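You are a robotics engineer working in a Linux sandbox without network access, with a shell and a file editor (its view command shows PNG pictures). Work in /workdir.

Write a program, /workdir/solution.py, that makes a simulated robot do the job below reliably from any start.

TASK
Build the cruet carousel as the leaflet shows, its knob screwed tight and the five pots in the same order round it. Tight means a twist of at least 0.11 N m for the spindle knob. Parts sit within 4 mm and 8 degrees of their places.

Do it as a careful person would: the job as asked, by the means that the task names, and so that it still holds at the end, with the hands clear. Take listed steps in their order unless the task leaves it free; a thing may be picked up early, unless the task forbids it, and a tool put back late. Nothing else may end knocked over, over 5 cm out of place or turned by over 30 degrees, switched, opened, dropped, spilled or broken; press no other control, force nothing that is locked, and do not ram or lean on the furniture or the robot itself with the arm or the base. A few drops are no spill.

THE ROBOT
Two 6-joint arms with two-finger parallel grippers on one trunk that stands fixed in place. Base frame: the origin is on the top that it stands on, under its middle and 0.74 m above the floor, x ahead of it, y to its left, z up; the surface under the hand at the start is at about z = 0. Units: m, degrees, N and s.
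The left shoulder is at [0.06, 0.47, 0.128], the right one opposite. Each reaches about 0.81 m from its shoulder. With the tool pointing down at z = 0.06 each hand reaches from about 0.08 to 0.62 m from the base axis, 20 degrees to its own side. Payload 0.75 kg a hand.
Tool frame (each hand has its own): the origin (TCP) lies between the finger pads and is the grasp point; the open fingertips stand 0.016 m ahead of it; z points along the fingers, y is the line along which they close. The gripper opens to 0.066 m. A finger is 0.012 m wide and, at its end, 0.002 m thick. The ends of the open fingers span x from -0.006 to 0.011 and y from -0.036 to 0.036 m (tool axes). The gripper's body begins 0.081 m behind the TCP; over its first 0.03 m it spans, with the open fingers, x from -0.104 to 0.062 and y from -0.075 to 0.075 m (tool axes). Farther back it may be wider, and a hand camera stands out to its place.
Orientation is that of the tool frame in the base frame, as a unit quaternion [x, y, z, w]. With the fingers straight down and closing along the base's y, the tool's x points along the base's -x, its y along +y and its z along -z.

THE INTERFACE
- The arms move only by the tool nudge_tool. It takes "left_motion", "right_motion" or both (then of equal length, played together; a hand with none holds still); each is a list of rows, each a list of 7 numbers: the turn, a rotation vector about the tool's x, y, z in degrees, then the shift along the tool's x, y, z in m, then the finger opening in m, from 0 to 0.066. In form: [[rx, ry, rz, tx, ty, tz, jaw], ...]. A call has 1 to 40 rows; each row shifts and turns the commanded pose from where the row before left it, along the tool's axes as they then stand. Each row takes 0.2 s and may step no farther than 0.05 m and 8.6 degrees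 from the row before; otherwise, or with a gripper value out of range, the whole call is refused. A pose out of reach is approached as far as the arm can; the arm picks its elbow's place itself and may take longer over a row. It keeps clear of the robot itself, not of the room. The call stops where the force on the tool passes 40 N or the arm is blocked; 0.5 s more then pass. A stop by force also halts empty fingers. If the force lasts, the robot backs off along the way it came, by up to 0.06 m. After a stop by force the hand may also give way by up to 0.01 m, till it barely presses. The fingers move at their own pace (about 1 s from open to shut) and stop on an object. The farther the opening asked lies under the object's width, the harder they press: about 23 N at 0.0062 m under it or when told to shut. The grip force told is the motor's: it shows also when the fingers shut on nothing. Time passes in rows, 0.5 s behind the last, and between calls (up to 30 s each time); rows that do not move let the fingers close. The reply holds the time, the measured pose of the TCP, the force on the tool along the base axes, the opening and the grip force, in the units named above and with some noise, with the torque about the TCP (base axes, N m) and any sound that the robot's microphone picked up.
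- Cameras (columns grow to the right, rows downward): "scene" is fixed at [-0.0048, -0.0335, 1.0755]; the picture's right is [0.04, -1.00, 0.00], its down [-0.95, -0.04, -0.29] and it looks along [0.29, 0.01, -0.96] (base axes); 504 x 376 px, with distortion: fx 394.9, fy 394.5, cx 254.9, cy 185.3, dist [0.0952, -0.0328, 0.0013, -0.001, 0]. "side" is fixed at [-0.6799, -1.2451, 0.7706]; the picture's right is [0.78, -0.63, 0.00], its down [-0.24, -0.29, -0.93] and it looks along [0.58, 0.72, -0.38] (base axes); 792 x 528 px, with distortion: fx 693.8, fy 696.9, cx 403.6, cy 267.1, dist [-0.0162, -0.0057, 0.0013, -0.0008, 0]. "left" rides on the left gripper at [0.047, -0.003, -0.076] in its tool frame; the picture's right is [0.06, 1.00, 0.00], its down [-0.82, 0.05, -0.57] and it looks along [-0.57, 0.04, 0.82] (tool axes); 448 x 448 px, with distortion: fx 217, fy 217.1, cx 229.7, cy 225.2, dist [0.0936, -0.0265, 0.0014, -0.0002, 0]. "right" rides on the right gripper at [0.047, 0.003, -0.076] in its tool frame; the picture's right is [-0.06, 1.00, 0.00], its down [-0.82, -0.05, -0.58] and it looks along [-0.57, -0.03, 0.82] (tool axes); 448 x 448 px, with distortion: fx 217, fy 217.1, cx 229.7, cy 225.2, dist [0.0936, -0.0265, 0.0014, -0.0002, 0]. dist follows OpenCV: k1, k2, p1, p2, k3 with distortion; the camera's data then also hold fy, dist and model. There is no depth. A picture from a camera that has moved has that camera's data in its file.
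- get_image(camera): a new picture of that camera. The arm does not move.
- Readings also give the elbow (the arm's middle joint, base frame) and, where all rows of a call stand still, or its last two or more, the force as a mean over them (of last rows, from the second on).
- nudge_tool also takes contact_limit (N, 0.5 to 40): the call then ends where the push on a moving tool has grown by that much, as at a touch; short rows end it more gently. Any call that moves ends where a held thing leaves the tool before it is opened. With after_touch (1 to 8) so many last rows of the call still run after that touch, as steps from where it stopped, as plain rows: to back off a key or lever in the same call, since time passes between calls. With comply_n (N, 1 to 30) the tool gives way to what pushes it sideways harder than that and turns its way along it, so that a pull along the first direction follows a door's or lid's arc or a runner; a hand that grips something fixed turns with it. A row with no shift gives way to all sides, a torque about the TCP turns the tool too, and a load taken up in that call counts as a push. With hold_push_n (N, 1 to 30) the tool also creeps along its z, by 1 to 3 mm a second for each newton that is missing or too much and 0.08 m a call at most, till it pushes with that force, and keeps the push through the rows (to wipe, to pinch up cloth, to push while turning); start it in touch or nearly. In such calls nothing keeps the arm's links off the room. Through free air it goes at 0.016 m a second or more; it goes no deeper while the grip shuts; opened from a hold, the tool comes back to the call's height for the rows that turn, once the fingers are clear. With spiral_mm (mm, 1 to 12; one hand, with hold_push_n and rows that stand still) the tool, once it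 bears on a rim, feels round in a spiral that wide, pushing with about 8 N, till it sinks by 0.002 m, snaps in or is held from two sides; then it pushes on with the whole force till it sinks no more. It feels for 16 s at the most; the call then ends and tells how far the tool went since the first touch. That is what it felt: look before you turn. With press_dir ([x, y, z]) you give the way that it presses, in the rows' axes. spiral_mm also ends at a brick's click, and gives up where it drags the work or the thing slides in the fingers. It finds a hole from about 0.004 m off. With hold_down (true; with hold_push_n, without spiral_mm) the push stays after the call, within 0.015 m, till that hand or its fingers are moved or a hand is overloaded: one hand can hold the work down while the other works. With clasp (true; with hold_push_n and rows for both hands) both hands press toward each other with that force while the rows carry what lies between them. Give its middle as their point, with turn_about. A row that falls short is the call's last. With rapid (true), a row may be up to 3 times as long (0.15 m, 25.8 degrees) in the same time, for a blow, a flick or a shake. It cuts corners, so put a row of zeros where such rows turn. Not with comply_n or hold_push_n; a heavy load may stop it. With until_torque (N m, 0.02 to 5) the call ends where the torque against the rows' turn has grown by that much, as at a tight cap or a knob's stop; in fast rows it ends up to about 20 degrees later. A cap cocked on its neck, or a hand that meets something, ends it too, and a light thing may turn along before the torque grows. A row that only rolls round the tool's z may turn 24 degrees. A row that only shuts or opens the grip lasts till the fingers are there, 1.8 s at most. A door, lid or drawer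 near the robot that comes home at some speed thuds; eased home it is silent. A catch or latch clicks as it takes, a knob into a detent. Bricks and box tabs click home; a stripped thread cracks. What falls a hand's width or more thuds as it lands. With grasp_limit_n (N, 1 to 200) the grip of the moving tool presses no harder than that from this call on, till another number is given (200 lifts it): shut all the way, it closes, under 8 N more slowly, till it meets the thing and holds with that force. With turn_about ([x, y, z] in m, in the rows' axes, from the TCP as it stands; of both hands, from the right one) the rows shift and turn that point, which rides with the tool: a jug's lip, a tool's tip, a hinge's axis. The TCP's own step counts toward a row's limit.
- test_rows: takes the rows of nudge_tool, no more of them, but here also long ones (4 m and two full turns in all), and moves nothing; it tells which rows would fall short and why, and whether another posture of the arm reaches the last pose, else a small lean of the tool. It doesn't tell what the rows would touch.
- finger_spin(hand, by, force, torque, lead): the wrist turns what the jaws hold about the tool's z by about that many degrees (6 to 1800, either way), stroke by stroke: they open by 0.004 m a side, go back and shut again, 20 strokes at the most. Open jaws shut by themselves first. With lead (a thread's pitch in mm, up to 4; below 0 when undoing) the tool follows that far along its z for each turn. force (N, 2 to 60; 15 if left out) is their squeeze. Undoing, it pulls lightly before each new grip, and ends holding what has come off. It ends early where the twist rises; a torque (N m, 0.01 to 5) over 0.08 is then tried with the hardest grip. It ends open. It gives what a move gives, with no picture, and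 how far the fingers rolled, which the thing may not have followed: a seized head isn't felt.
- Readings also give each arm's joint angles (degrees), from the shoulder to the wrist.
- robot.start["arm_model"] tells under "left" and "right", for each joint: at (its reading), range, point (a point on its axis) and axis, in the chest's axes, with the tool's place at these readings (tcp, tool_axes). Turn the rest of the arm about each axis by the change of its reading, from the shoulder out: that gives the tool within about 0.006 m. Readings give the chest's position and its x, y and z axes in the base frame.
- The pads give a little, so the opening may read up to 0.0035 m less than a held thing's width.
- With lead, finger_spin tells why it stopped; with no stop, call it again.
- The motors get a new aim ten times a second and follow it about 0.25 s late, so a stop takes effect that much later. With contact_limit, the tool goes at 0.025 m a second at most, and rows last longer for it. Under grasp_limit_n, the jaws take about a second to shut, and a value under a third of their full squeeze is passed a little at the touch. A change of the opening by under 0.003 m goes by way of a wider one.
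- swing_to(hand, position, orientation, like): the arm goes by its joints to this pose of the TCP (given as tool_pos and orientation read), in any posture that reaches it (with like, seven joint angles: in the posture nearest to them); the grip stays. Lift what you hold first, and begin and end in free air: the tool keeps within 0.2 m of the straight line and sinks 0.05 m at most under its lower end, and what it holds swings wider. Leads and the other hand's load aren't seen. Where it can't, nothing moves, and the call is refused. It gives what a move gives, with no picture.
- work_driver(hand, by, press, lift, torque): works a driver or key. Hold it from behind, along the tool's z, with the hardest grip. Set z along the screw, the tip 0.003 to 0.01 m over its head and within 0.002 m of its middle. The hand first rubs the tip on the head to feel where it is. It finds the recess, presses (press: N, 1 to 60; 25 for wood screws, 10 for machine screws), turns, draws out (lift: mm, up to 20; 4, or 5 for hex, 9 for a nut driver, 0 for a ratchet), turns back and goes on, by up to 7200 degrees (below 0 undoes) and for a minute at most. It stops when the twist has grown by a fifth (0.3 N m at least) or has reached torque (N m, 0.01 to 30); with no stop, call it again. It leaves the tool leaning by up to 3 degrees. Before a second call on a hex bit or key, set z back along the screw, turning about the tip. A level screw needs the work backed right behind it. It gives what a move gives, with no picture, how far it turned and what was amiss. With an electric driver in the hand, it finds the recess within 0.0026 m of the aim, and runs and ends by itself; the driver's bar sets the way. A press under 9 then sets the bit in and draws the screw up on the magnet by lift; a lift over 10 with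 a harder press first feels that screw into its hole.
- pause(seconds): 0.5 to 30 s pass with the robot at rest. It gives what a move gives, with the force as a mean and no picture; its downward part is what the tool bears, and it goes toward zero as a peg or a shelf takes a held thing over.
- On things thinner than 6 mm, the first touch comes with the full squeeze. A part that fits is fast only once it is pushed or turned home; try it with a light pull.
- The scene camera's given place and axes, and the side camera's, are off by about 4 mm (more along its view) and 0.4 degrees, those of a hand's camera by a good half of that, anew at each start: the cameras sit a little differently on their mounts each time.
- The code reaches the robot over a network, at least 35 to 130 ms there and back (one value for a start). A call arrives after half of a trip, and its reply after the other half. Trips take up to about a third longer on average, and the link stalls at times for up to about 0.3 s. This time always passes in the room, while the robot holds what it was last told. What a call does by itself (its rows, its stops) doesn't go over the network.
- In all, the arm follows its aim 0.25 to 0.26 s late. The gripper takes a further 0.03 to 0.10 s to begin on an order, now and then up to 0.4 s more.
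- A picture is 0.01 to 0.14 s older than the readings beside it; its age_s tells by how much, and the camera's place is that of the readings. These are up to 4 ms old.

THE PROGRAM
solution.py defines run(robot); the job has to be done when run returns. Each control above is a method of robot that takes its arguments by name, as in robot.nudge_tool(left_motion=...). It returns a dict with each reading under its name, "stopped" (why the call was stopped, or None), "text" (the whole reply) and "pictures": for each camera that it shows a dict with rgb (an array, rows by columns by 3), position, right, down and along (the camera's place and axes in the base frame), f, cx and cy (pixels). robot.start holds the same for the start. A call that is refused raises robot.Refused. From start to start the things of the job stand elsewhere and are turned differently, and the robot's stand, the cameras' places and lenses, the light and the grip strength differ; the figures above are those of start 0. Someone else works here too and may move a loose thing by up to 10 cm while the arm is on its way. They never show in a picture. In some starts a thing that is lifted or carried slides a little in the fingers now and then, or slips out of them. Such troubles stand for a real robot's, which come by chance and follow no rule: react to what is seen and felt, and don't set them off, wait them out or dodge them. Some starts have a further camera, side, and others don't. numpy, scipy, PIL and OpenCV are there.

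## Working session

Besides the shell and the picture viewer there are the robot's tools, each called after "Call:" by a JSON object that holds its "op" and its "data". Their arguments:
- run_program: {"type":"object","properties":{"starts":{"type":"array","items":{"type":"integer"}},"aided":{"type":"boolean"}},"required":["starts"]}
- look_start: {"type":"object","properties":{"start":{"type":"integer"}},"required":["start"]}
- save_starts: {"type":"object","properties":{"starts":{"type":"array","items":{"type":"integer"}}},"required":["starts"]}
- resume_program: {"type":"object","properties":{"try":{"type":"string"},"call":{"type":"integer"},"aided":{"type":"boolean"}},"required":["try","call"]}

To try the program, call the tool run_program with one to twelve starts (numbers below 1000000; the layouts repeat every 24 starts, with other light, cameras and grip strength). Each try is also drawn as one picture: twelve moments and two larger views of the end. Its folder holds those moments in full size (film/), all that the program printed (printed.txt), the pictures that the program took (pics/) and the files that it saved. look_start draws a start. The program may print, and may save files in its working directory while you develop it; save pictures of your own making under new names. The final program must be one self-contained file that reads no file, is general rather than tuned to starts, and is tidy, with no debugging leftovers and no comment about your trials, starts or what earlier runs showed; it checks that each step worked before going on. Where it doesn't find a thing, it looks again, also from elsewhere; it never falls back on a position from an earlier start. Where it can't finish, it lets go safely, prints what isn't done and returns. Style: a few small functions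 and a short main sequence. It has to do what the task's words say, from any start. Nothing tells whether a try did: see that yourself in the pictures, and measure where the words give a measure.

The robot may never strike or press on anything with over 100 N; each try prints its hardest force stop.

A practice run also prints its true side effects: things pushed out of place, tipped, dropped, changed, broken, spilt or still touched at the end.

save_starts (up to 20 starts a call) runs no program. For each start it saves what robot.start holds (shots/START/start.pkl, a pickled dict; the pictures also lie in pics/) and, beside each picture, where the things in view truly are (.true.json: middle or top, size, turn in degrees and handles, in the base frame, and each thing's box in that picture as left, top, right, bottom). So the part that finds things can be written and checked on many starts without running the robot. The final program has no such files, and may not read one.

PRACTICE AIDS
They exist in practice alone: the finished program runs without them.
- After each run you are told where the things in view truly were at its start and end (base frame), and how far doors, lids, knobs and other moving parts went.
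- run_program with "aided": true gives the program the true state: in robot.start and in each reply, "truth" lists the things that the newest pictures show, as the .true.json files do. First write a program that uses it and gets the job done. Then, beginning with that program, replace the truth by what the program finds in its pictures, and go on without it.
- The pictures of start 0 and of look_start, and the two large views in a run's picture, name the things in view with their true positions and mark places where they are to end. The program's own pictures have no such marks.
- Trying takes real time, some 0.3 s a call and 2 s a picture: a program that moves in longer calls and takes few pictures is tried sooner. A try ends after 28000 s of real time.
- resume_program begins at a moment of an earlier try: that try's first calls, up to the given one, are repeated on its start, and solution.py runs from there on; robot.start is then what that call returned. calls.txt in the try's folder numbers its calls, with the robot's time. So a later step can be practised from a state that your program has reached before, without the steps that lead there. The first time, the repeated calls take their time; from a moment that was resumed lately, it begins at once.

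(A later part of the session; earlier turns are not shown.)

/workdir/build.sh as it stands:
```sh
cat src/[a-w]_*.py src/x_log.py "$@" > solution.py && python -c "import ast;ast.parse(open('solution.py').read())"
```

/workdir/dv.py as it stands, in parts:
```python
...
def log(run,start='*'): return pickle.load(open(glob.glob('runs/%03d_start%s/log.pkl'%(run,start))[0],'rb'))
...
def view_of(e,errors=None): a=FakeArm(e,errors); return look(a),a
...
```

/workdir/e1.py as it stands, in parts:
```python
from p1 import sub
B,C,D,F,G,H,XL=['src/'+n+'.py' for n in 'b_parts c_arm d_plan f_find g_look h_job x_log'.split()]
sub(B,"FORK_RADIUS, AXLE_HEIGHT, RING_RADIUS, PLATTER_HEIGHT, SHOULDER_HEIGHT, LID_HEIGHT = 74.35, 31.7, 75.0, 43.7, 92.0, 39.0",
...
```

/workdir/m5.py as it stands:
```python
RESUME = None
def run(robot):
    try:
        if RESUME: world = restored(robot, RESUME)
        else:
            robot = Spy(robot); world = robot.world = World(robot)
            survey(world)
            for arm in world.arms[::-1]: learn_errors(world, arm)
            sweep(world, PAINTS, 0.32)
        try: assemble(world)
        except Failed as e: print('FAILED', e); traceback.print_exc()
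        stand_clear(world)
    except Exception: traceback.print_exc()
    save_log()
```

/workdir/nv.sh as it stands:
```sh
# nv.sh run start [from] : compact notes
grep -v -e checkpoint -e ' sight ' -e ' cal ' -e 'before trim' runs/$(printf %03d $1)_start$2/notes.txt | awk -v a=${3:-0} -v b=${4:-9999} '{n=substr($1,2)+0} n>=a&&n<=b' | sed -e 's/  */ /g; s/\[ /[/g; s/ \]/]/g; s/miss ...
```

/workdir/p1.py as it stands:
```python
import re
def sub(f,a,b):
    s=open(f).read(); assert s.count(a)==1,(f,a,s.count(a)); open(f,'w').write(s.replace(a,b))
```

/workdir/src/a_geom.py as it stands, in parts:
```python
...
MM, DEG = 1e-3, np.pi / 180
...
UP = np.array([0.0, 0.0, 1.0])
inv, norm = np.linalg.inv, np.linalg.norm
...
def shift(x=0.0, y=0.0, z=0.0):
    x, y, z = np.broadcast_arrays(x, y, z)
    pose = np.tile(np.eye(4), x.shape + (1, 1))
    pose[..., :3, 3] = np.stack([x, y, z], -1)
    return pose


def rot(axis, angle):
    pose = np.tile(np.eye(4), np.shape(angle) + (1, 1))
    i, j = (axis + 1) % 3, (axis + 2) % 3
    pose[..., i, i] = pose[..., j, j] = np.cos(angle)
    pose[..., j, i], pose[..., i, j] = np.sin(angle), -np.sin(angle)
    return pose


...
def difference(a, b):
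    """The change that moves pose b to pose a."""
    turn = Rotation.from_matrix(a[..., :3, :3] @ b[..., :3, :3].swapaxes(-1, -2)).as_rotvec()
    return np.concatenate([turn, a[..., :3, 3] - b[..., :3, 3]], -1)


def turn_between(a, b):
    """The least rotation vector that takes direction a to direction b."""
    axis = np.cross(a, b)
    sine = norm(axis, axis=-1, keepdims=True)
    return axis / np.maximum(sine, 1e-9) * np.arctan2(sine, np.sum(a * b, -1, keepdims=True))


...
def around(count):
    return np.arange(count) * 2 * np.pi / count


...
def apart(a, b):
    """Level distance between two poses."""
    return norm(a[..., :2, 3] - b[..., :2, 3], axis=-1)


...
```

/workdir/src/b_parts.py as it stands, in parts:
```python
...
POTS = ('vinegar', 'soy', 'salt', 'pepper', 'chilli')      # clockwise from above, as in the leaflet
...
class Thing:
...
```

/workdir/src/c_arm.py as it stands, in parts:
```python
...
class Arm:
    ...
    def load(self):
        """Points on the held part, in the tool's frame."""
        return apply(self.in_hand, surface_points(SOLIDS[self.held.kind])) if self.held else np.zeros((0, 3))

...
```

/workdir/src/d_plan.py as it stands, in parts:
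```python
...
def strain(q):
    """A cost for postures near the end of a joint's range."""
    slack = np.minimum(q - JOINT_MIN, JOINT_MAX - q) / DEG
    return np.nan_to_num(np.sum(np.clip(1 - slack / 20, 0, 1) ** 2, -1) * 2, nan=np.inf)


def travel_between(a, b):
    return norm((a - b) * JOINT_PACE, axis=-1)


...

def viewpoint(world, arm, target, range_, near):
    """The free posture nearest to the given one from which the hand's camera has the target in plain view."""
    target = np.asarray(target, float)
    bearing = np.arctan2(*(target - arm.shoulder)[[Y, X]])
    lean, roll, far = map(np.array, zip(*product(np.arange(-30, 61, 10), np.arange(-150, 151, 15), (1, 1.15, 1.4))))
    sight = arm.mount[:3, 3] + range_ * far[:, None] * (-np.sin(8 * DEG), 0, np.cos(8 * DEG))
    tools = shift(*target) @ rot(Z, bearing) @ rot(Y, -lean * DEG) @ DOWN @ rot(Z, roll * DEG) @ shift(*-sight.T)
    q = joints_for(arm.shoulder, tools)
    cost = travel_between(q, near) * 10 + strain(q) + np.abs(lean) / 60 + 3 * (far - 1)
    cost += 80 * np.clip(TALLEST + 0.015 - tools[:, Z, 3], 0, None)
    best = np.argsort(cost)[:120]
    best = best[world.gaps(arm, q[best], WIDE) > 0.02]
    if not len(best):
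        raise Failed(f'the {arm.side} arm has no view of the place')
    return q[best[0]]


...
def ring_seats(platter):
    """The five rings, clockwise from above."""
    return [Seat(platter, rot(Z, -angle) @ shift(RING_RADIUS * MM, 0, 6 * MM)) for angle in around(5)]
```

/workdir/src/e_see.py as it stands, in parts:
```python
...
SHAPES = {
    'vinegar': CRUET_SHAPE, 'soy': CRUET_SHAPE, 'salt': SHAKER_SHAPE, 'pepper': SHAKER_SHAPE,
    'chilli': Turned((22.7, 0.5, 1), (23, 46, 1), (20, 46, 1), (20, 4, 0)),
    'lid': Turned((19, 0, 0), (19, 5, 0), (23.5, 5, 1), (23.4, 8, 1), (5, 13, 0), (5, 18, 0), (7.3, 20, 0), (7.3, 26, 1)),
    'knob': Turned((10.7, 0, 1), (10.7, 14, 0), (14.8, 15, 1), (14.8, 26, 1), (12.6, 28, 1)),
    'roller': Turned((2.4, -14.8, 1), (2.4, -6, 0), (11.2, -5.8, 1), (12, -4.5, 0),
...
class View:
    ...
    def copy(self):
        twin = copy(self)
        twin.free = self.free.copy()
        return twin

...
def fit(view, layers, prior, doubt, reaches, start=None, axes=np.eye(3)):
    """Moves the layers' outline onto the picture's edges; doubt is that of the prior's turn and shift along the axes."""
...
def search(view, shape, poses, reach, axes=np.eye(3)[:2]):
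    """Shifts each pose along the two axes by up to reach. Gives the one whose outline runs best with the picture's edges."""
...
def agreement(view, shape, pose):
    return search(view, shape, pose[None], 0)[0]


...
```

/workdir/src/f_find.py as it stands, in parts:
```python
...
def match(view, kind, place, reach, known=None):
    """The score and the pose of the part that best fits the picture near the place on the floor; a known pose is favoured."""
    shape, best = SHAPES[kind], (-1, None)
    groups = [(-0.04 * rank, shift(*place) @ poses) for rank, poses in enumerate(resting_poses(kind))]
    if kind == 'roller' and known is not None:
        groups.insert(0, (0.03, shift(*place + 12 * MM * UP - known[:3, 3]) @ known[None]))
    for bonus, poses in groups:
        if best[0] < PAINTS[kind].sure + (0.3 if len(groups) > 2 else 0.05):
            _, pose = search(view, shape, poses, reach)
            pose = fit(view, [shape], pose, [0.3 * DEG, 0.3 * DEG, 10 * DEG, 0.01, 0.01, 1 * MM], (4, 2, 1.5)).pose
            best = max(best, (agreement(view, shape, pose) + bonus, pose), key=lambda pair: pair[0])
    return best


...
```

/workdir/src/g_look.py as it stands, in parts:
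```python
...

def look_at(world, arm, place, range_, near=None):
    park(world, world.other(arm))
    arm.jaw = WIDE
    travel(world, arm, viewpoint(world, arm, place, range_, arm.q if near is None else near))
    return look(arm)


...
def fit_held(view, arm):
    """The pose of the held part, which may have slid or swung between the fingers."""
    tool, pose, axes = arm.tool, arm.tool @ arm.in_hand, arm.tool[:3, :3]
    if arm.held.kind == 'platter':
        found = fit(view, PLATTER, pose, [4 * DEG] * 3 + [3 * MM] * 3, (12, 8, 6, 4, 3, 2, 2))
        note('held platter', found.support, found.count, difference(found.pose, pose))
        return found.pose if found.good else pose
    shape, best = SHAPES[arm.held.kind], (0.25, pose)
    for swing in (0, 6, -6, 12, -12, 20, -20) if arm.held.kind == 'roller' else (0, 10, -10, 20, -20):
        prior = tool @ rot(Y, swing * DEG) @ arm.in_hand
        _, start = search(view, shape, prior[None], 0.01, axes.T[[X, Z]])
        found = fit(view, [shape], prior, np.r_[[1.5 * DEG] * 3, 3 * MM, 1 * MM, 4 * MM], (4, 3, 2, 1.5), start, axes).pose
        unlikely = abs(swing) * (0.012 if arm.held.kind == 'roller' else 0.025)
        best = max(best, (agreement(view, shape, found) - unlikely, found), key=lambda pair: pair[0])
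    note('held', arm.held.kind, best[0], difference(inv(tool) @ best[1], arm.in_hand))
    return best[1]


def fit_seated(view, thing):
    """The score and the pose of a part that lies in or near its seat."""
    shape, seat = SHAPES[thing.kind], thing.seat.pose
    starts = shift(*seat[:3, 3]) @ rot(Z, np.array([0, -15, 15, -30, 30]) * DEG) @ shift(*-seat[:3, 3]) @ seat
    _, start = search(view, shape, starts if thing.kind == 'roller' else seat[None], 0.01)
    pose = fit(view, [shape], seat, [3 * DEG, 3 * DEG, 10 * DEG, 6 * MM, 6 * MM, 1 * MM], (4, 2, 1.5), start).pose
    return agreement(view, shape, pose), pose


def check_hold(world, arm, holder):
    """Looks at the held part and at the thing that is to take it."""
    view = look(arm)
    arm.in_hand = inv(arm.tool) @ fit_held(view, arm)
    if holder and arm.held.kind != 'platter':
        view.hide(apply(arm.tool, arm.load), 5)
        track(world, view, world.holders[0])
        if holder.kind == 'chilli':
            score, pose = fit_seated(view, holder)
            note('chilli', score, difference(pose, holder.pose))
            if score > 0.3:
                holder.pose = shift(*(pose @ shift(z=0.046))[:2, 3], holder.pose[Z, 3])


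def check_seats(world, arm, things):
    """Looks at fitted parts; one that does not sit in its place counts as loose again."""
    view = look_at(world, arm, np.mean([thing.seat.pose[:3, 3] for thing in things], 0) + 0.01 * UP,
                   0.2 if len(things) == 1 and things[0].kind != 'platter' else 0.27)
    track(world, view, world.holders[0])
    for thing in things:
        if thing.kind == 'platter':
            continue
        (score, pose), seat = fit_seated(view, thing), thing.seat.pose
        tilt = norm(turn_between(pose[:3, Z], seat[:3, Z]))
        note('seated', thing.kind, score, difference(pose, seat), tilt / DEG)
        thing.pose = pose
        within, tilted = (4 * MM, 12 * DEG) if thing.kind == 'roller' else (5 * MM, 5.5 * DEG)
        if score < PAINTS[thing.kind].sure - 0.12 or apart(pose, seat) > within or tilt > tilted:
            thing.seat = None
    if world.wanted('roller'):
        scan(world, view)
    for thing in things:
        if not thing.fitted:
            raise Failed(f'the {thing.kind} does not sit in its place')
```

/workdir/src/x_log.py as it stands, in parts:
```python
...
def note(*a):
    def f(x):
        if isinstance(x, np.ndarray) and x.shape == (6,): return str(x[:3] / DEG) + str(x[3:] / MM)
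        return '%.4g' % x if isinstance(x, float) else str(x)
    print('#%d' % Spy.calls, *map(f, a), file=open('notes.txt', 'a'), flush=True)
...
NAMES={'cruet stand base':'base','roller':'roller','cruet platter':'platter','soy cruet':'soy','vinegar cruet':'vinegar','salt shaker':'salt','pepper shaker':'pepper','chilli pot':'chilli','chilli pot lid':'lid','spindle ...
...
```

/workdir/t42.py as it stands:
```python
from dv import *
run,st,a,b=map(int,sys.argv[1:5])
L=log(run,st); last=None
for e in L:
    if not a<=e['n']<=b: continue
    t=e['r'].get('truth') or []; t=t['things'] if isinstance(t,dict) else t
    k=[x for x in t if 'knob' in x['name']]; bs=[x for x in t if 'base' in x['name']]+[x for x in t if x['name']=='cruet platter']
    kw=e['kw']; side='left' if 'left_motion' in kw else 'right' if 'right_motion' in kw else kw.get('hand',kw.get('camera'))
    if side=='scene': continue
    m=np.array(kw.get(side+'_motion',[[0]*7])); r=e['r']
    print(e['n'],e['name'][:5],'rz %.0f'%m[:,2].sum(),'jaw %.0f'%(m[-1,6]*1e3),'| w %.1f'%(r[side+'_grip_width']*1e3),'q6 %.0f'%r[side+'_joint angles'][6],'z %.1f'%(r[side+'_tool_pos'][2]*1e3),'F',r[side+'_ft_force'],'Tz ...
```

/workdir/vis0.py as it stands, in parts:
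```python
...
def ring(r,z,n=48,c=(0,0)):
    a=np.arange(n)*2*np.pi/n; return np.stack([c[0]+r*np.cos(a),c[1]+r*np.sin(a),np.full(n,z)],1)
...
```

Call:
{"op": "resume_program", "data": {"try": "021_start26", "call": 200, "aided": true}}

```text
start 26: the program ran to its end; ended at 796 s after 73 calls; force stops 0; side effects: none; picture: runs/024_start26/film.png
truly, at the start (base frame, m): cruet stand base middle [0.3, -0.052, 0.051], turned -90.0 degrees; roller middle [0.095, 0.266, 0.012], turned 101.0 degrees; roller middle [0.369, 0.202, 0.017], turned 94.0 degrees; roller middle [0.186, 0.273, 0.017], turned 130.0 degrees; roller middle [0.269, 0.373, 0.017], turned 84.0 degrees; roller middle [0.279, 0.131, 0.017], turned 114.0 degrees; roller middle [0.456, 0.026, 0.012], turned 158.0 degrees; cruet platter middle [0.361, -0.325, 0.028], turned -90.0 degrees; soy cruet middle [0.368, 0.302, 0.048], turned 25.0 degrees; vinegar cruet middle [0.253, 0.433, 0.043], turned 84.0 degrees; salt shaker middle [0.429, 0.187, 0.037], turned 37.0 degrees; pepper shaker middle [0.619, 0.268, 0.032], turned 166.0 degrees; chilli pot middle [0.124, -0.007, 0.023], turned 51.0 degrees; chilli pot lid middle [0.114, -0.189, 0.014], turned 2.0 degrees; spindle knob middle [0.11, -0.118, 0.014], turned -67.0 degrees; roller tray middle [0.321, 0.245, 0.013], turned -90.0 degrees
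truly, at the end (base frame, m): cruet stand base middle [0.3, -0.053, 0.051], turned -91.0 degrees; roller middle [0.299, -0.128, 0.032], turned 89.0 degrees; roller middle [0.235, -0.09, 0.032], turned -151.0 degrees; cruet platter middle [0.3, -0.053, 0.067], turned -53.0 degrees; soy cruet middle [0.368, 0.303, 0.048], turned 25.0 degrees; vinegar cruet middle [0.253, 0.433, 0.043], turned 84.0 degrees; salt shaker middle [0.428, 0.187, 0.037], turned 37.0 degrees; pepper shaker middle [0.619, 0.268, 0.032], turned 166.0 degrees; chilli pot middle [0.124, -0.007, 0.023], turned 51.0 degrees; chilli pot lid middle [0.114, -0.189, 0.014], turned 2.0 degrees; spindle knob middle [0.3, -0.053, 0.105], turned -73.0 degrees; platter tray middle [0.321, -0.325, 0.006], turned -90.0 degrees
  return _methods._mean(a, axis=axis, dtype=dtype,
  ret = ret.dtype.type(ret / rcount)
FAILED the left arm has no view of the place
Traceback (most recent call last):
  File "solution.py", line 2084, in run
    try: assemble(world)
         ~~~~~~~~^^^^^^^
  File "solution.py", line 2000, in assemble
    return check_seats(world, world.arms[0], [world.fitted(kind) for kind in STEPS[3:] if kind != 'chilli'])
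  File "solution.py", line 1686, in check_seats
    view = look_at(world, arm, np.mean([thing.seat.pose[:3, 3] for thing in things], 0) + 0.01 * UP,
  File "solution.py", line 1504, in look_at
    travel(world, arm, viewpoint(world, arm, place, range_, arm.q if near is None else near))
                       ~~~~~~~~~^^^^^^^^^^^^^^^^^^^^^^^^^^^^^^^^^^^^^^^^^^^^^^^^^^^^^^^^^^^^
  File "solution.py", line 707, in viewpoint
    raise Failed(f'the {arm.side} arm has no view of the place')
<run_path>.Failed: the left arm has no view of the place
```

```bash
cd /workdir; sh nv.sh 24 26 218; python t42.py 24 26 250 300 | cut -c1-150
```

```text
#218 refit platter 0.9379 596 [-0.24 0.21 0.][-0.05 0.78 -0.98]
#218 seated knob 0.7306 [0.2 1.25 3.85][-1. -0.64 -0.18] 1.263
#220 refit platter 0.9349 645 [-0.27 0.18 -0.05][0.27 -0.62 -0.67]
#220 knob 0.6946 [-1.01 1.18 -2.47][-1.19 -0.43 -0.46]
#222 pick error [0.17 0.1 0.25][0.75 0.67 -0.39]
#226 stroke 144.5 0.05121 0.0271 [0.35 1.31 22.77] 0
#231 stroke 144.4 0.1 0.0271 [0.16 1.4 22.09] 289.4
#236 stroke 143.8 0.0399 0.0273 [0.04 1.42 20.97] 578.6
#241 stroke 144.5 0.01974 0.0273 [0.13 1.5 20.48] 866.9
#246 stroke 144.3 0.06977 0.0272 [-0.06 1.22 19.29] 1156
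#251 stroke 144.5 0.05025 0.0276 [0.15 1.44 19.07] 1445
#258 stroke 144.5 0.0815 0.0281 [0.03 1.4 24.82] 1735
#263 STOPPED nudge_tool stopped in row 15 (right hand): the torque grew by the amount asked; the commanded pose is now the measured one
#263 stroke -13.01 -0.09879 0.0285 [0.35 -0.1 24.98] 2024
#268 twist 0.05073 [0.12, 0.14, 0.13, 0.19, 0.22]
#273 TROUBLE the left arm has no view of the place
#273 TROUBLE the left arm has no view of the place
#273 TROUBLE the left arm has no view of the place
#273 TROUBLE the left arm has no view of the place
#273 TROUBLE the left arm has no view of the place
#273 TROUBLE the left arm has no view of the place
#273 TROUBLE the left arm has no view of the place
#273 TROUBLE the left arm has no view of the place
#273 TROUBLE the left arm has no view of the place
#273 TROUBLE the left arm has no view of the place
#273 TROUBLE the left arm has no view of the place
#273 TROUBLE the left arm has no view of the place
#273 TROUBLE the left arm has no view of the place
#273 TROUBLE the left arm has no view of the place
#273 TROUBLE the left arm has no view of the place
#273 TROUBLE the left arm has no view of the place
#273 TROUBLE the left arm has no view of the place
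#273 TROUBLE the left arm has no view of the place
#273 TROUBLE the left arm has no view of the place
#273 TROUBLE the left arm has no view of the place
#273 TROUBLE the left arm has no view of the place
#273 TROUBLE the left arm has no view of the place
#273 TROUBLE the left arm has no view of the place
#273 TROUBLE the left arm has no view of the place
#273 TROUBLE the left arm has no view of the place
#273 TROUBLE the left arm has no view of the place
#273 TROUBLE the left arm has no view of the place
#273 TROUBLE the left arm has no view of the place
#273 TROUBLE the left arm has no view of the place
#273 TROUBLE the left arm has no view of the place
#273 TROUBLE the left arm has no view of the place
250 nudge rz 0 jaw 0 | w 28.1 q6 -146 z 115.3 F [-0.3, -2.1, 0.5] Tz 0.02 | [([0.299, -0.052, 0.107], -76.0, 0)] [-90.0, -52.0] 
251 nudge rz 290 jaw 0 | w 27.6 q6 144 z 114.0 F [4.2, 4.8, 2.0] Tz 0.05 | [([0.3, -0.053, 0.107], -5.0, 0)] [-91.0, -53.0] 
252 nudge rz 0 jaw 46 | w 46.8 q6 144 z 113.9 F [0.9, 2.3, 2.9] Tz 0.02 | [([0.3, -0.053, 0.107], -5.0, 0)] [-91.0, -53.0] 
253 swing rz 0 jaw 0 | w 46.8 q6 144 z 113.9 F [4.4, 5.8, 1.1] Tz 0.01 | [([0.3, -0.053, 0.107], -5.0, 0)] [-91.0, -53.0] 
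254 nudge rz -290 jaw 46 | w 46.8 q6 -145 z 114.2 F [3.6, 4.7, 0.0] Tz -0.02 | [([0.3, -0.053, 0.107], -5.0, 0)] [-91.0, -53.0] 
255 nudge rz -0 jaw 46 | w 46.8 q6 -146 z 118.6 F [-0.7, 0.0, -6.3] Tz 0.04 | [([0.3, -0.053, 0.107], -5.0, 0)] [-91.0, -53.0] 
256 swing rz 0 jaw 0 | w 46.8 q6 -146 z 120.3 F [3.4, 3.6, -0.2] Tz 0.01 | [([0.3, -0.053, 0.107], -5.0, 0)] [-91.0, -53.0] 
257 nudge rz 0 jaw 0 | w 28.1 q6 -146 z 120.1 F [5.1, 5.0, 2.6] Tz 0.01 | [([0.3, -0.053, 0.107], -2.0, 0)] [-91.0, -53.0] 
258 nudge rz 290 jaw 0 | w 28.1 q6 144 z 119.7 F [0.8, 0.4, 0.4] Tz 0.08 | [([0.3, -0.053, 0.106], 69.0, 0)] [-91.0, -53.0] 
259 nudge rz 0 jaw 46 | w 46.1 q6 144 z 119.8 F [-1.8, -3.4, -2.8] Tz 0.01 | [([0.3, -0.053, 0.106], 69.0, 0)] [-91.0, -53.0] 
260 swing rz 0 jaw 0 | w 46.1 q6 144 z 119.9 F [4.2, 7.5, 1.8] Tz 0.0 | [([0.3, -0.053, 0.106], 69.0, 0)] [-91.0, -53.0] 
261 nudge rz -290 jaw 46 | w 46.1 q6 -145 z 120.1 F [3.4, 5.9, 0.5] Tz 0.0 | [([0.3, -0.053, 0.106], 69.0, 0)] [-91.0, -53.0] 
262 nudge rz 0 jaw 0 | w 28.5 q6 -146 z 120.2 F [1.0, -1.0, -0.1] Tz -0.06 | [([0.3, -0.053, 0.106], 69.0, 0)] [-91.0, -53.0] 
263 nudge rz 290 jaw 0 | w 28.5 q6 -14 z 119.9 F [0.7, 2.4, 2.6] Tz -0.1 | [([0.3, -0.053, 0.105], -63.0, 0)] [-91.0, -53.0] 
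264 nudge rz 2 jaw 0 | w 28.5 q6 -14 z 119.9 F [1.8, 3.7, 3.1] Tz 0.17 | [([0.3, -0.053, 0.105], -63.0, 0)] [-91.0, -53.0] 
265 nudge rz 2 jaw 0 | w 28.5 q6 -11 z 119.9 F [1.1, 3.3, 3.1] Tz 0.19 | [([0.3, -0.053, 0.105], -65.0, 0)] [-91.0, -53.0] 
266 nudge rz 2 jaw 0 | w 28.5 q6 -9 z 119.9 F [2.2, 2.1, 3.2] Tz 0.18 | [([0.3, -0.053, 0.105], -68.0, 0)] [-91.0, -53.0] 
267 nudge rz 2 jaw 0 | w 28.5 q6 -6 z 119.9 F [2.9, 3.5, 3.7] Tz 0.24 | [([0.3, -0.053, 0.105], -71.0, 0)] [-91.0, -53.0] 
268 nudge rz 2 jaw 0 | w 28.5 q6 -4 z 119.9 F [1.6, 3.6, 3.3] Tz 0.27 | [([0.3, -0.053, 0.105], -73.0, 0)] [-91.0, -53.0] 
269 nudge rz 0 jaw 46 | w 46.5 q6 -4 z 119.8 F [1.9, 2.4, 1.7] Tz 0.02 | [([0.3, -0.053, 0.105], -73.0, 0)] [-91.0, -53.0] 
270 nudge rz 0 jaw 46 | w 46.5 q6 -4 z 119.8 F [0.9, 2.6, 1.2] Tz -0.02 | [([0.3, -0.053, 0.105], -73.0, 0)] [-91.0, -53.0] 
271 nudge rz -0 jaw 46 | w 46.5 q6 -3 z 186.6 F [0.8, -1.5, -6.4] Tz 0.05 | [([0.3, -0.053, 0.105], -73.0, 0)] [-91.0, -53.0] 
272 swing rz 0 jaw 0 | w 46.5 q6 -3 z 187.0 F [4.5, 8.7, 3.9] Tz 0.03 | [([0.3, -0.053, 0.105], -73.0, 0)] [-91.0, -53.0] 
273 nudge rz 60 jaw 46 | w 46.5 q6 -0 z 420.9 F [6.2, 1.6, 8.6] Tz -0.07 | [([0.3, -0.053, 0.105], -73.0, 0)] [-91.0, -53.0] 
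```

```bash
cd /workdir; python - <<'E'
import json,glob
for s in list(range(24))+list(range(100,120)):
    seen={}
    for f in glob.glob('shots/%d/pics/*.true.json'%s):
        t=json.load(open(f)); t=t['things'] if isinstance(t,dict) else t
        for x in t:
            if 'roller'!=x['name'] and 'leaflet' not in x['name'] and x.get('tilt',0)>1: seen[x['name']]=(x['centre'],x['tilt'])
            if x['name']=='roller' and (abs(x.get('tilt',90)-90)>3 and abs(x.get('tilt',0))>3): seen[x['name']+str(x['centre'])]=x['tilt']
    if seen: print(s,s%24,seen)
E
ls shots/11/pics; cat t39.py | head -30
```

```text
0 0 {'roller[0.093, 0.25, 0.012]': 10, 'roller[0.448, 0.191, 0.017]': 10, 'roller[0.44, 0.326, 0.017]': 10, 'roller[0.391, 0.155, 0.017]': 10, 'roller[0.544, 0.195, 0.012]': 10, 'roller[0.45, 0.011, 0.012]': 10}
1 1 {'roller[0.31, 0.267, 0.017]': 10, 'roller[0.444, 0.041, 0.012]': 10, 'roller[0.378, 0.36, 0.017]': 10, 'roller[0.153, 0.073, 0.012]': 10, 'roller[0.246, 0.169, 0.017]': 10, 'roller[0.099, 0.16, 0.012]': 10}
2 2 {'roller[0.095, 0.266, 0.012]': 10, 'roller[0.369, 0.202, 0.017]': 10, 'roller[0.186, 0.273, 0.017]': 10, 'roller[0.269, 0.373, 0.017]': 10, 'roller[0.279, 0.131, 0.017]': 10, 'roller[0.456, 0.026, 0.012]': 10}
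3 3 {'roller[0.079, 0.346, 0.012]': 10, 'roller[0.324, 0.234, 0.017]': 10, 'roller[0.169, 0.026, 0.012]': 10, 'roller[0.25, 0.303, 0.017]': 10, 'roller[0.111, 0.028, 0.012]': 10, 'roller[0.162, 0.278, 0.012]': 10}
4 4 {'roller[0.32, 0.443, 0.017]': 10, 'roller[0.216, 0.04, 0.012]': 10, 'roller[0.099, 0.189, 0.012]': 10, 'roller[0.333, 0.378, 0.017]': 10, 'roller[0.192, 0.1, 0.012]': 10, 'roller[0.361, 0.281, 0.017]': 10}
5 5 {'roller[0.597, 0.234, 0.012]': 10, 'roller[0.252, 0.198, 0.017]': 10, 'roller[0.128, 0.074, 0.012]': 10, 'roller[0.432, 0.119, 0.012]': 10, 'roller[0.475, 0.457, 0.012]': 72, 'roller[0.181, -0.044, 0.012]': 10}
6 6 {'roller[0.343, 0.457, 0.012]': 10, 'roller[0.101, 0.027, 0.012]': 10, 'roller[0.455, 0.086, 0.012]': 10, 'roller[0.413, 0.436, 0.012]': 10, 'roller[0.177, 0.195, 0.017]': 10, 'roller[0.028, 0.196, 0.012]': 10}
7 7 {'roller[0.357, 0.328, 0.017]': 10, 'roller[0.25, -0.001, 0.012]': 10, 'roller[0.143, 0.088, 0.012]': 10, 'roller[0.234, 0.52, 0.012]': 10, 'roller[0.148, 0.266, 0.012]': 10, 'roller[0.201, 0.118, 0.012]': 10}
8 8 {'roller[0.303, 0.23, 0.017]': 10, 'roller[0.092, 0.156, 0.012]': 10, 'roller[0.43, -0.059, 0.012]': 10, 'roller[0.077, 0.213, 0.012]': 10, 'roller[0.254, 0.477, 0.012]': 10, 'roller[0.191, 0.273, 0.017]': 10}
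9 9 {'roller[0.534, 0.384, 0.012]': 10, 'roller[0.377, 0.312, 0.017]': 10, 'roller[0.269, 0.49, 0.012]': 10, 'roller[0.226, 0.351, 0.017]': 10, 'roller[0.028, 0.181, 0.012]': 10, 'roller[0.366, 0.189, 0.017]': 10}
10 10 {'roller[0.173, 0.259, 0.017]': 103, 'roller[0.373, 0.485, 0.012]': 10, 'roller[0.16, 0.015, 0.012]': 10, 'roller[0.446, 0.095, 0.012]': 10, 'roller[0.432, 0.314, 0.017]': 10}
11 11 {'roller[0.203, 0.416, 0.017]': 10, 'roller[0.541, 0.355, 0.012]': 10, 'roller[0.432, 0.323, 0.017]': 10, 'roller[0.533, 0.275, 0.012]': 10, 'roller[0.079, 0.327, 0.012]': 10, 'roller[0.113, 0.278, 0.012]': 10, 'chilli pot lid': ([0.134, -0.286, 0.016], 8)}
12 12 {'roller[0.574, 0.52, 0.012]': 10, 'roller[0.344, 0.461, 0.017]': 10, 'roller[0.364, 0.232, 0.017]': 10, 'roller[0.41, 0.301, 0.017]': 10, 'roller[0.081, 0.202, 0.012]': 10, 'roller[0.461, 0.185, 0.012]': 42}
13 13 {'roller[0.345, 0.508, 0.012]': 10, 'roller[0.087, 0.039, 0.012]': 10, 'roller[0.24, 0.38, 0.017]': 10, 'roller[0.46, 0.469, 0.012]': 10, 'roller[0.391, 0.188, 0.017]': 10, 'roller[0.122, 0.211, 0.012]': 10}
14 14 {'roller[0.296, 0.121, 0.012]': 130, 'roller[0.109, 0.131, 0.012]': 10, 'roller[0.271, 0.335, 0.017]': 10, 'roller[0.51, 0.468, 0.012]': 10, 'roller[0.337, 0.174, 0.017]': 8, 'roller[0.121, 0.012, 0.012]': 10}
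15 15 {'roller[0.026, 0.207, 0.012]': 10, 'roller[0.169, -0.053, 0.012]': 10, 'roller[0.379, 0.395, 0.017]': 10, 'roller[0.181, 0.344, 0.017]': 10, 'roller[0.309, 0.476, 0.012]': 41, 'roller[0.366, 0.222, 0.017]': 10}
16 16 {'roller[0.191, 0.487, 0.012]': 10, 'roller[0.005, 0.334, 0.012]': 10, 'roller[0.083, 0.208, 0.012]': 10, 'roller[0.547, 0.303, 0.012]': 10, 'roller[0.098, 0.081, 0.012]': 10, 'roller[0.324, 0.205, 0.017]': 10}
17 17 {'roller[0.385, 0.347, 0.017]': 10, 'roller[0.484, 0.041, 0.012]': 10, 'roller[0.168, 0.064, 0.012]': 10, 'roller[0.248, 0.187, 0.017]': 135, 'roller[0.365, 0.18, 0.017]': 10, 'roller[0.344, 0.244, 0.017]': 10}
18 18 {'roller[0.612, 0.267, 0.012]': 10, 'roller[0.057, 0.242, 0.012]': 10, 'roller[0.468, 0.386, 0.017]': 10, 'roller[0.311, 0.373, 0.017]': 10, 'roller[0.362, 0.313, 0.017]': 10, 'roller[0.245, 0.331, 0.017]': 10}
19 19 {'roller[0.029, 0.211, 0.012]': 10, 'roller[0.414, 0.341, 0.017]': 10, 'roller[0.336, 0.227, 0.017]': 10, 'roller[0.184, -0.02, 0.012]': 10, 'roller[0.077, 0.06, 0.012]': 10}
20 20 {'roller[0.35, 0.498, 0.012]': 10, 'roller[0.326, 0.298, 0.017]': 10, 'roller[0.262, 0.242, 0.017]': 10, 'roller[0.472, 0.315, 0.017]': 10, 'roller[0.046, 0.238, 0.012]': 10, 'roller[0.327, 0.38, 0.017]': 10}
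21 21 {'roller[0.383, 0.429, 0.017]': 135, 'roller[0.472, 0.4, 0.017]': 10, 'roller[0.455, 0.038, 0.012]': 10, 'roller[0.316, 0.529, 0.012]': 10, 'roller[0.515, 0.171, 0.012]': 10, 'roller[0.503, 0.341, 0.017]': 10}
22 22 {'roller[0.22, 0.052, 0.012]': 162, 'roller[0.467, 0.054, 0.012]': 135, 'roller[0.079, -0.044, 0.012]': 10, 'roller[0.303, 0.468, 0.012]': 10, 'roller[0.236, 0.172, 0.017]': 10, 'roller[0.409, 0.414, 0.012]': 10, 'pepper shaker': ([0.404, 0.353, 0.028], 91)}
23 23 {'roller[0.496, 0.414, 0.017]': 10, 'roller[0.166, 0.275, 0.012]': 10, 'roller[0.475, -0.015, 0.012]': 10, 'roller[0.383, 0.49, 0.012]': 10, 'roller[0.278, 0.196, 0.017]': 135}
100 4 {'roller[0.32, 0.443, 0.017]': 10, 'roller[0.216, 0.04, 0.012]': 10, 'roller[0.099, 0.189, 0.012]': 10, 'roller[0.333, 0.378, 0.017]': 10, 'roller[0.192, 0.1, 0.012]': 10, 'roller[0.361, 0.281, 0.017]': 10}
101 5 {'roller[0.597, 0.234, 0.012]': 10, 'roller[0.252, 0.198, 0.017]': 10, 'roller[0.128, 0.074, 0.012]': 10, 'roller[0.432, 0.119, 0.012]': 10, 'roller[0.475, 0.457, 0.012]': 72, 'roller[0.181, -0.044, 0.012]': 10}
102 6 {'roller[0.343, 0.457, 0.012]': 10, 'roller[0.101, 0.027, 0.012]': 10, 'roller[0.455, 0.086, 0.012]': 10, 'roller[0.413, 0.436, 0.012]': 10, 'roller[0.177, 0.195, 0.017]': 10, 'roller[0.028, 0.196, 0.012]': 10}
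103 7 {'roller[0.357, 0.328, 0.017]': 10, 'roller[0.25, -0.001, 0.012]': 10, 'roller[0.143, 0.088, 0.012]': 10, 'roller[0.234, 0.52, 0.012]': 10, 'roller[0.148, 0.266, 0.012]': 10, 'roller[0.201, 0.118, 0.012]': 10}
104 8 {'roller[0.303, 0.23, 0.017]': 10, 'roller[0.092, 0.156, 0.012]': 10, 'roller[0.43, -0.059, 0.012]': 10, 'roller[0.077, 0.213, 0.012]': 10, 'roller[0.254, 0.477, 0.012]': 10, 'roller[0.191, 0.273, 0.017]': 10}
105 9 {'roller[0.534, 0.385, 0.012]': 10, 'roller[0.377, 0.313, 0.017]': 10, 'roller[0.269, 0.49, 0.012]': 10, 'roller[0.226, 0.351, 0.017]': 10, 'roller[0.028, 0.181, 0.012]': 10, 'roller[0.366, 0.189, 0.017]': 10}
106 10 {'roller[0.173, 0.259, 0.017]': 103, 'roller[0.373, 0.485, 0.012]': 10, 'roller[0.16, 0.015, 0.012]': 10, 'roller[0.446, 0.095, 0.012]': 10, 'roller[0.432, 0.314, 0.017]': 10}
107 11 {'roller[0.203, 0.416, 0.017]': 10, 'roller[0.541, 0.355, 0.012]': 10, 'roller[0.432, 0.323, 0.017]': 10, 'roller[0.533, 0.275, 0.012]': 10, 'roller[0.079, 0.327, 0.012]': 10, 'roller[0.113, 0.278, 0.012]': 10, 'chilli pot lid': ([0.134, -0.286, 0.016], 8)}
108 12 {'roller[0.574, 0.52, 0.012]': 10, 'roller[0.344, 0.461, 0.017]': 10, 'roller[0.364, 0.232, 0.017]': 10, 'roller[0.41, 0.301, 0.017]': 10, 'roller[0.081, 0.202, 0.012]': 10, 'roller[0.461, 0.185, 0.012]': 42}
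109 13 {'roller[0.345, 0.508, 0.012]': 10, 'roller[0.087, 0.039, 0.012]': 10, 'roller[0.24, 0.38, 0.017]': 10, 'roller[0.46, 0.469, 0.012]': 10, 'roller[0.391, 0.188, 0.017]': 10, 'roller[0.122, 0.211, 0.012]': 10}
110 14 {'roller[0.296, 0.121, 0.012]': 130, 'roller[0.109, 0.131, 0.012]': 10, 'roller[0.271, 0.335, 0.017]': 10, 'roller[0.51, 0.468, 0.012]': 10, 'roller[0.337, 0.174, 0.017]': 8, 'roller[0.121, 0.012, 0.012]': 10}
111 15 {'roller[0.026, 0.207, 0.012]': 10, 'roller[0.169, -0.053, 0.012]': 10, 'roller[0.379, 0.395, 0.017]': 10, 'roller[0.181, 0.344, 0.017]': 10, 'roller[0.309, 0.476, 0.012]': 41, 'roller[0.366, 0.222, 0.017]': 10}
112 16 {'roller[0.191, 0.487, 0.012]': 10, 'roller[0.005, 0.334, 0.012]': 10, 'roller[0.083, 0.208, 0.012]': 10, 'roller[0.547, 0.303, 0.012]': 10, 'roller[0.098, 0.081, 0.012]': 10, 'roller[0.324, 0.205, 0.017]': 10}
113 17 {'roller[0.385, 0.347, 0.017]': 10, 'roller[0.484, 0.041, 0.012]': 10, 'roller[0.168, 0.064, 0.012]': 10, 'roller[0.248, 0.187, 0.017]': 135, 'roller[0.365, 0.18, 0.017]': 10, 'roller[0.344, 0.244, 0.017]': 10}
114 18 {'roller[0.612, 0.267, 0.012]': 10, 'roller[0.057, 0.242, 0.012]': 10, 'roller[0.468, 0.386, 0.017]': 10, 'roller[0.311, 0.373, 0.017]': 10, 'roller[0.362, 0.313, 0.017]': 10, 'roller[0.245, 0.331, 0.017]': 10}
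115 19 {'roller[0.029, 0.211, 0.012]': 10, 'roller[0.414, 0.341, 0.017]': 10, 'roller[0.336, 0.227, 0.017]': 10, 'roller[0.184, -0.02, 0.012]': 10, 'roller[0.077, 0.06, 0.012]': 10}
116 20 {'roller[0.35, 0.498, 0.012]': 10, 'roller[0.326, 0.298, 0.017]': 10, 'roller[0.262, 0.242, 0.017]': 10, 'roller[0.472, 0.315, 0.017]': 10, 'roller[0.046, 0.238, 0.012]': 10, 'roller[0.327, 0.38, 0.017]': 10}
117 21 {'roller[0.383, 0.429, 0.017]': 135, 'roller[0.472, 0.4, 0.017]': 10, 'roller[0.455, 0.038, 0.012]': 10, 'roller[0.316, 0.529, 0.012]': 10, 'roller[0.515, 0.171, 0.012]': 10, 'roller[0.503, 0.341, 0.017]': 10}
118 22 {'roller[0.22, 0.052, 0.012]': 162, 'roller[0.467, 0.054, 0.012]': 135, 'roller[0.079, -0.044, 0.012]': 10, 'roller[0.303, 0.468, 0.012]': 10, 'roller[0.236, 0.172, 0.017]': 10, 'roller[0.409, 0.414, 0.012]': 10, 'pepper shaker': ([0.404, 0.353, 0.028], 91)}
119 23 {'roller[0.496, 0.414, 0.017]': 10, 'roller[0.166, 0.275, 0.012]': 10, 'roller[0.475, -0.015, 0.012]': 10, 'roller[0.383, 0.49, 0.012]': 10, 'roller[0.277, 0.197, 0.017]': 135}
000_left.json
000_left.png
000_left.true.json
000_right.json
000_right.png
000_right.true.json
000_scene.json
000_scene.png
000_scene.true.json
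000_side.json
000_side.png
000_side.true.json
from wa import *
ims=[]
for spec in sys.argv[2:]:
  run,st,ns=spec.split(':'); L=log(int(run),st)
  for n in map(int,ns.split(',')):
    w=world_at(int(run),st,n); e=[e for e in L if e['n']==n][0]; v,a=view_of(e); kind=sys.argv[1]
    v.hide_solids([s for t in w.all(*PAINTS) if t.fitted for s in t.solids]); hide_fixtures(w,v)
    floor=floor_at(w,TABLE); col=tint(v,floor); paint=PAINTS[kind]; cue=np.maximum(col@np.float32(paint.weights),paint.least); it=[]
    for t in w.loose(kind):
        if v.share_of(t)>0.3:
            sc,p=match(v,kind,np.r_[t.middle[:2],floor_at(w,t.middle)],0.014,t.pose); print(n,'known',t.middle/MM,'share %.2f score %.2f'%(v.share_of(t),sc),stands_out(v,paint,col,cue,p,0.4),stands_out(v,paint,col,cue,p,-2)); it.append(([SHAPES[kind]],p,(255,255,0)))
    for pl in spots(w,v,paint,cue,floor):
        sc,p=match(v,kind,pl,0.012 if kind=='roller' else 0.03); print(n,'spot',pl/MM,'%.2f'%sc,stands_out(v,paint,col,cue,p,0.4)); it.append(([SHAPES[kind]],p,(255,0,255)))
    ims.append(draw(v,it,(224,224),224,500))
cv2.imwrite('v/c.png',grid(ims,min(3,len(ims))))
```

```bash
cd /workdir; cat > e2.py <<'E'
from p1 import sub
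B,C,D,F,G,H,XL=['src/'+n+'.py' for n in 'b_parts c_arm d_plan f_find g_look h_job x_log'.split()]
sub(G,'''    for swing in (0, 6, -6, 12, -12, 20, -20) if arm.held.kind == 'roller' else (0, 10, -10, 20, -20):
''','''    unlikely = 0.03 if arm.held.kind in POTS else 0.012     # for each degree; a pot hangs from its grip and seldom swings
    for swing in (0, 6, -6, 12, -12, 20, -20):
''')
sub(G,"unlikely = abs(swing) * (0.012 if arm.held.kind == 'roller' else 0.025)\n        best = max(best, (agreement(view, shape, found) - unlikely, found), key=lambda pair: pair[0])",
"best = max(best, (agreement(view, shape, found) - unlikely * abs(swing), found), key=lambda pair: pair[0])")
s=open(G).read()
a,b=s.index("def fit_seated"),s.index("def check_hold")
s=s[:a]+'''def fit_near(view, shape, starts, reach, tilt):
    """The score and the pose of the shape, begun from the best of the poses."""
    _, start = search(view, shape, starts, reach)
    pose = fit(view, [shape], start, [tilt, tilt, 10 * DEG, 6 * MM, 6 * MM, 1 * MM], (4, 2, 1.5)).pose
    return agreement(view, shape, pose), pose


def fit_seated(view, thing, askew=False):
    """The score and the pose of a part that lies in or near its seat; with askew, of a pot with one edge on its ring."""
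    shape, seat = copy(SHAPES[thing.kind]), thing.seat.pose
    if thing.kind == 'roller':
        starts = shift(*seat[:3, 3]) @ rot(Z, np.array([0, -15, 15, -30, 30]) * DEG) @ shift(*-seat[:3, 3]) @ seat
        return fit_near(view, shape, starts, 0.01, 3 * DEG)
    if thing.kind not in POTS:
        return fit_near(view, shape, seat[None], 0.01, 3 * DEG)
    shape.rims = shape.rims[1:]         # the ring hides the foot
    if askew:
        return fit_near(view, shape, seat @ rot(Z, around(12)) @ shift(-6 * MM, 0, 5 * MM) @ rot(Y, 13 * DEG), 0.006, 1.5 * DEG)
    return fit_near(view, shape, seat[None], 0.012, 0.7 * DEG)


'''+s[b:]
open(G,'w').write(s)
sub(G,'''    view = look_at(world, arm, np.mean([thing.seat.pose[:3, 3] for thing in things], 0) + 0.01 * UP,
                   0.2 if len(things) == 1 and things[0].kind != 'platter' else 0.27)
''','''    one = things[0].kind if len(things) == 1 else None
    view = look_at(world, arm, np.mean([thing.seat.pose[:3, 3] for thing in things], 0) + 0.02 * UP,
                   0.27 if one in (None, 'platter') else 0.2, slant=28 * DEG if one in POTS else None)
''')
sub(G,'''        tilt = norm(turn_between(pose[:3, Z], seat[:3, Z]))
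''','''        if thing.kind in POTS:
            rival, askew = fit_seated(view, thing, askew=True)
            note('askew', score, rival, difference(askew, seat))
            score, pose = (rival, askew) if rival > score + 0.04 else (score, pose)
        tilt = norm(turn_between(pose[:3, Z], seat[:3, Z]))
''')
sub(G,'''def look_at(world, arm, place, range_, near=None):''','''def look_at(world, arm, place, range_, near=None, slant=None):''')
sub(G,"arm.q if near is None else near))","arm.q if near is None else near, slant))")
sub(D,'''def viewpoint(world, arm, target, range_, near):
    """The free posture nearest to the given one from which the hand's camera has the target in plain view."""''',
'''def viewpoint(world, arm, target, range_, near, slant):
    """The free posture nearest to the given one from which the hand's camera sees the target, if asked at a slant."""''')
sub(D,'''    cost = travel_between(q, near) * 10 + strain(q) + np.abs(lean) / 60 + 3 * (far - 1)
''','''    steepness = np.arccos(np.clip(-np.sum(tools[:, Z, :3] * (-np.sin(8 * DEG), 0, np.cos(8 * DEG)), 1), -1, 1))
    cost = np.abs(lean) / 60 if slant is None else np.abs(steepness - slant) / (6 * DEG)
    cost += travel_between(q, near) * 10 + strain(q) + 3 * (far - 1)
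''')
sub(F,'''        groups.insert(0, (0.03, shift(*place + 12 * MM * UP - known[:3, 3]) @ known[None]))
''','''        groups.insert(0, (0.03, shift(*place + 12 * MM * UP - known[:3, 3]) @ known[None]))
    elif known is not None and known[Z, Z] < 0.99:
        groups.insert(0, (0.03, known[None]))
''')
E
python e2.py; cat > t46.py <<'E'
"""replays seated checks of pots in logs"""
from wa import *
for run,st in eval(sys.argv[1]):
    L=log(run,st); notes=open('runs/%03d_start%s/notes.txt'%(run,st)).read().split('\n')
    for l in notes:
        p=l.split()
        if len(p)>2 and p[1]=='seated' and p[2] in POTS:
            n=int(p[0][1:]); i=[i for i,e in enumerate(L) if e['n']==n][0]; e=L[i]; v,a=view_of(e); kind=p[2]
            P=[q for k,q,f in L[min(i+1,len(L)-1)]['things'] if k=='platter'][0]; old=[q for k,q,f in e['things'] if k==kind and f][0]
            seat=min(ring_seats(Thing('platter',P)),key=lambda s:apart(s.pose,old)); t=Thing(kind,seat.pose,seat)
            s0,p0=fit_seated(v,t); s1,p1=fit_seated(v,t,True)
            T=e['r']['truth']; T=T['things'] if isinstance(T,dict) else T; x=[x for x in T if mock.NAMES.get(x['name'])==kind]
            sight=v.pose[:3,3]-t.middle
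            print(st,n,kind,'sight %.0f'%(np.arccos(sight[2]/norm(sight))/DEG),'flat %.2f off %.1f | askew %.2f tilt %.0f | diff %+.2f'%(s0,apart(p0,seat.pose)/MM,s1,np.arccos(p1[2,2])/DEG,s1-s0),'true tilt',x and x[0]['tilt'])
E
sh build.sh m5.py; python t46.py "[(21,28),(21,29),(21,30),(20,24)]"
```

```text
28 281 vinegar sight 20 flat 0.81 off 0.4 | askew 0.66 tilt 12 | diff -0.15 true tilt 0
28 298 soy sight 30 flat 0.74 off 2.7 | askew 0.54 tilt 11 | diff -0.20 true tilt 0
28 317 pepper sight 9 flat 0.56 off 2.9 | askew 0.61 tilt 12 | diff +0.05 true tilt 0
28 336 salt sight 10 flat 0.80 off 0.9 | askew 0.71 tilt 11 | diff -0.09 true tilt 0
28 353 chilli sight 9 flat 0.85 off 1.5 | askew 0.81 tilt 14 | diff -0.04 true tilt 0
28 372 vinegar sight 26 flat 0.76 off 1.5 | askew 0.62 tilt 13 | diff -0.14 true tilt 0
28 372 soy sight 24 flat 0.84 off 2.4 | askew 0.59 tilt 11 | diff -0.25 true tilt 0
28 372 pepper sight 7 flat 0.67 off 3.4 | askew 0.82 tilt 15 | diff +0.15 true tilt 0
28 372 salt sight 13 flat 0.70 off 6.5 | askew 0.74 tilt 13 | diff +0.05 true tilt 0
29 374 vinegar sight 30 flat 0.71 off 2.4 | askew 0.62 tilt 12 | diff -0.08 true tilt 0
29 428 soy sight 30 flat 0.58 off 2.4 | askew 0.51 tilt 11 | diff -0.06 true tilt 0
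29 445 pepper sight 20 flat 0.56 off 6.0 | askew 0.80 tilt 15 | diff +0.24 true tilt 15
29 461 salt sight 8 flat 0.85 off 1.2 | askew 0.67 tilt 11 | diff -0.17 true tilt 0
29 476 chilli sight 8 flat 0.85 off 1.2 | askew 0.70 tilt 13 | diff -0.14 true tilt 0
29 494 vinegar sight 27 flat 0.72 off 2.8 | askew 0.64 tilt 12 | diff -0.08 true tilt 0
29 494 soy sight 21 flat 0.86 off 2.2 | askew 0.55 tilt 13 | diff -0.30 true tilt 0
29 494 pepper sight 11 flat 0.74 off 4.6 | askew 0.71 tilt 15 | diff -0.02 true tilt 15
29 494 salt sight 8 flat 0.79 off 7.4 | askew 0.73 tilt 12 | diff -0.06 true tilt 0
30 262 vinegar sight 31 flat 0.67 off 1.8 | askew 0.49 tilt 12 | diff -0.18 true tilt 0
30 280 soy sight 42 flat 0.84 off 2.5 | askew 0.61 tilt 14 | diff -0.22 true tilt 0
30 295 pepper sight 8 flat 0.67 off 1.3 | askew 0.64 tilt 13 | diff -0.02 true tilt 0
30 316 pepper sight 21 flat 0.74 off 2.4 | askew 0.64 tilt 12 | diff -0.09 true tilt 0
30 332 salt sight 9 flat 0.79 off 1.4 | askew 0.68 tilt 13 | diff -0.11 true tilt 0
30 348 chilli sight 8 flat 0.71 off 1.2 | askew 0.71 tilt 13 | diff +0.01 true tilt 0
30 367 vinegar sight 48 flat 0.67 off 2.8 | askew 0.52 tilt 12 | diff -0.15 true tilt 0
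30 367 soy sight 47 flat 0.74 off 3.1 | askew 0.66 tilt 12 | diff -0.08 true tilt 0
30 367 pepper sight 22 flat 0.61 off 2.4 | askew 0.67 tilt 14 | diff +0.06 true tilt 0
30 367 salt sight 35 flat 0.80 off 2.6 | askew 0.65 tilt 12 | diff -0.15 true tilt 0
24 258 vinegar sight 30 flat 0.71 off 2.1 | askew 0.58 tilt 12 | diff -0.14 true tilt 0
24 274 vinegar sight 9 flat 0.77 off 2.8 | askew 0.73 tilt 16 | diff -0.04 true tilt 0
24 314 pepper sight 8 flat 0.72 off 1.3 | askew 0.63 tilt 11 | diff -0.09 true tilt 0
24 330 salt sight 8 flat 0.76 off 0.8 | askew 0.76 tilt 11 | diff -0.00 true tilt 0
```

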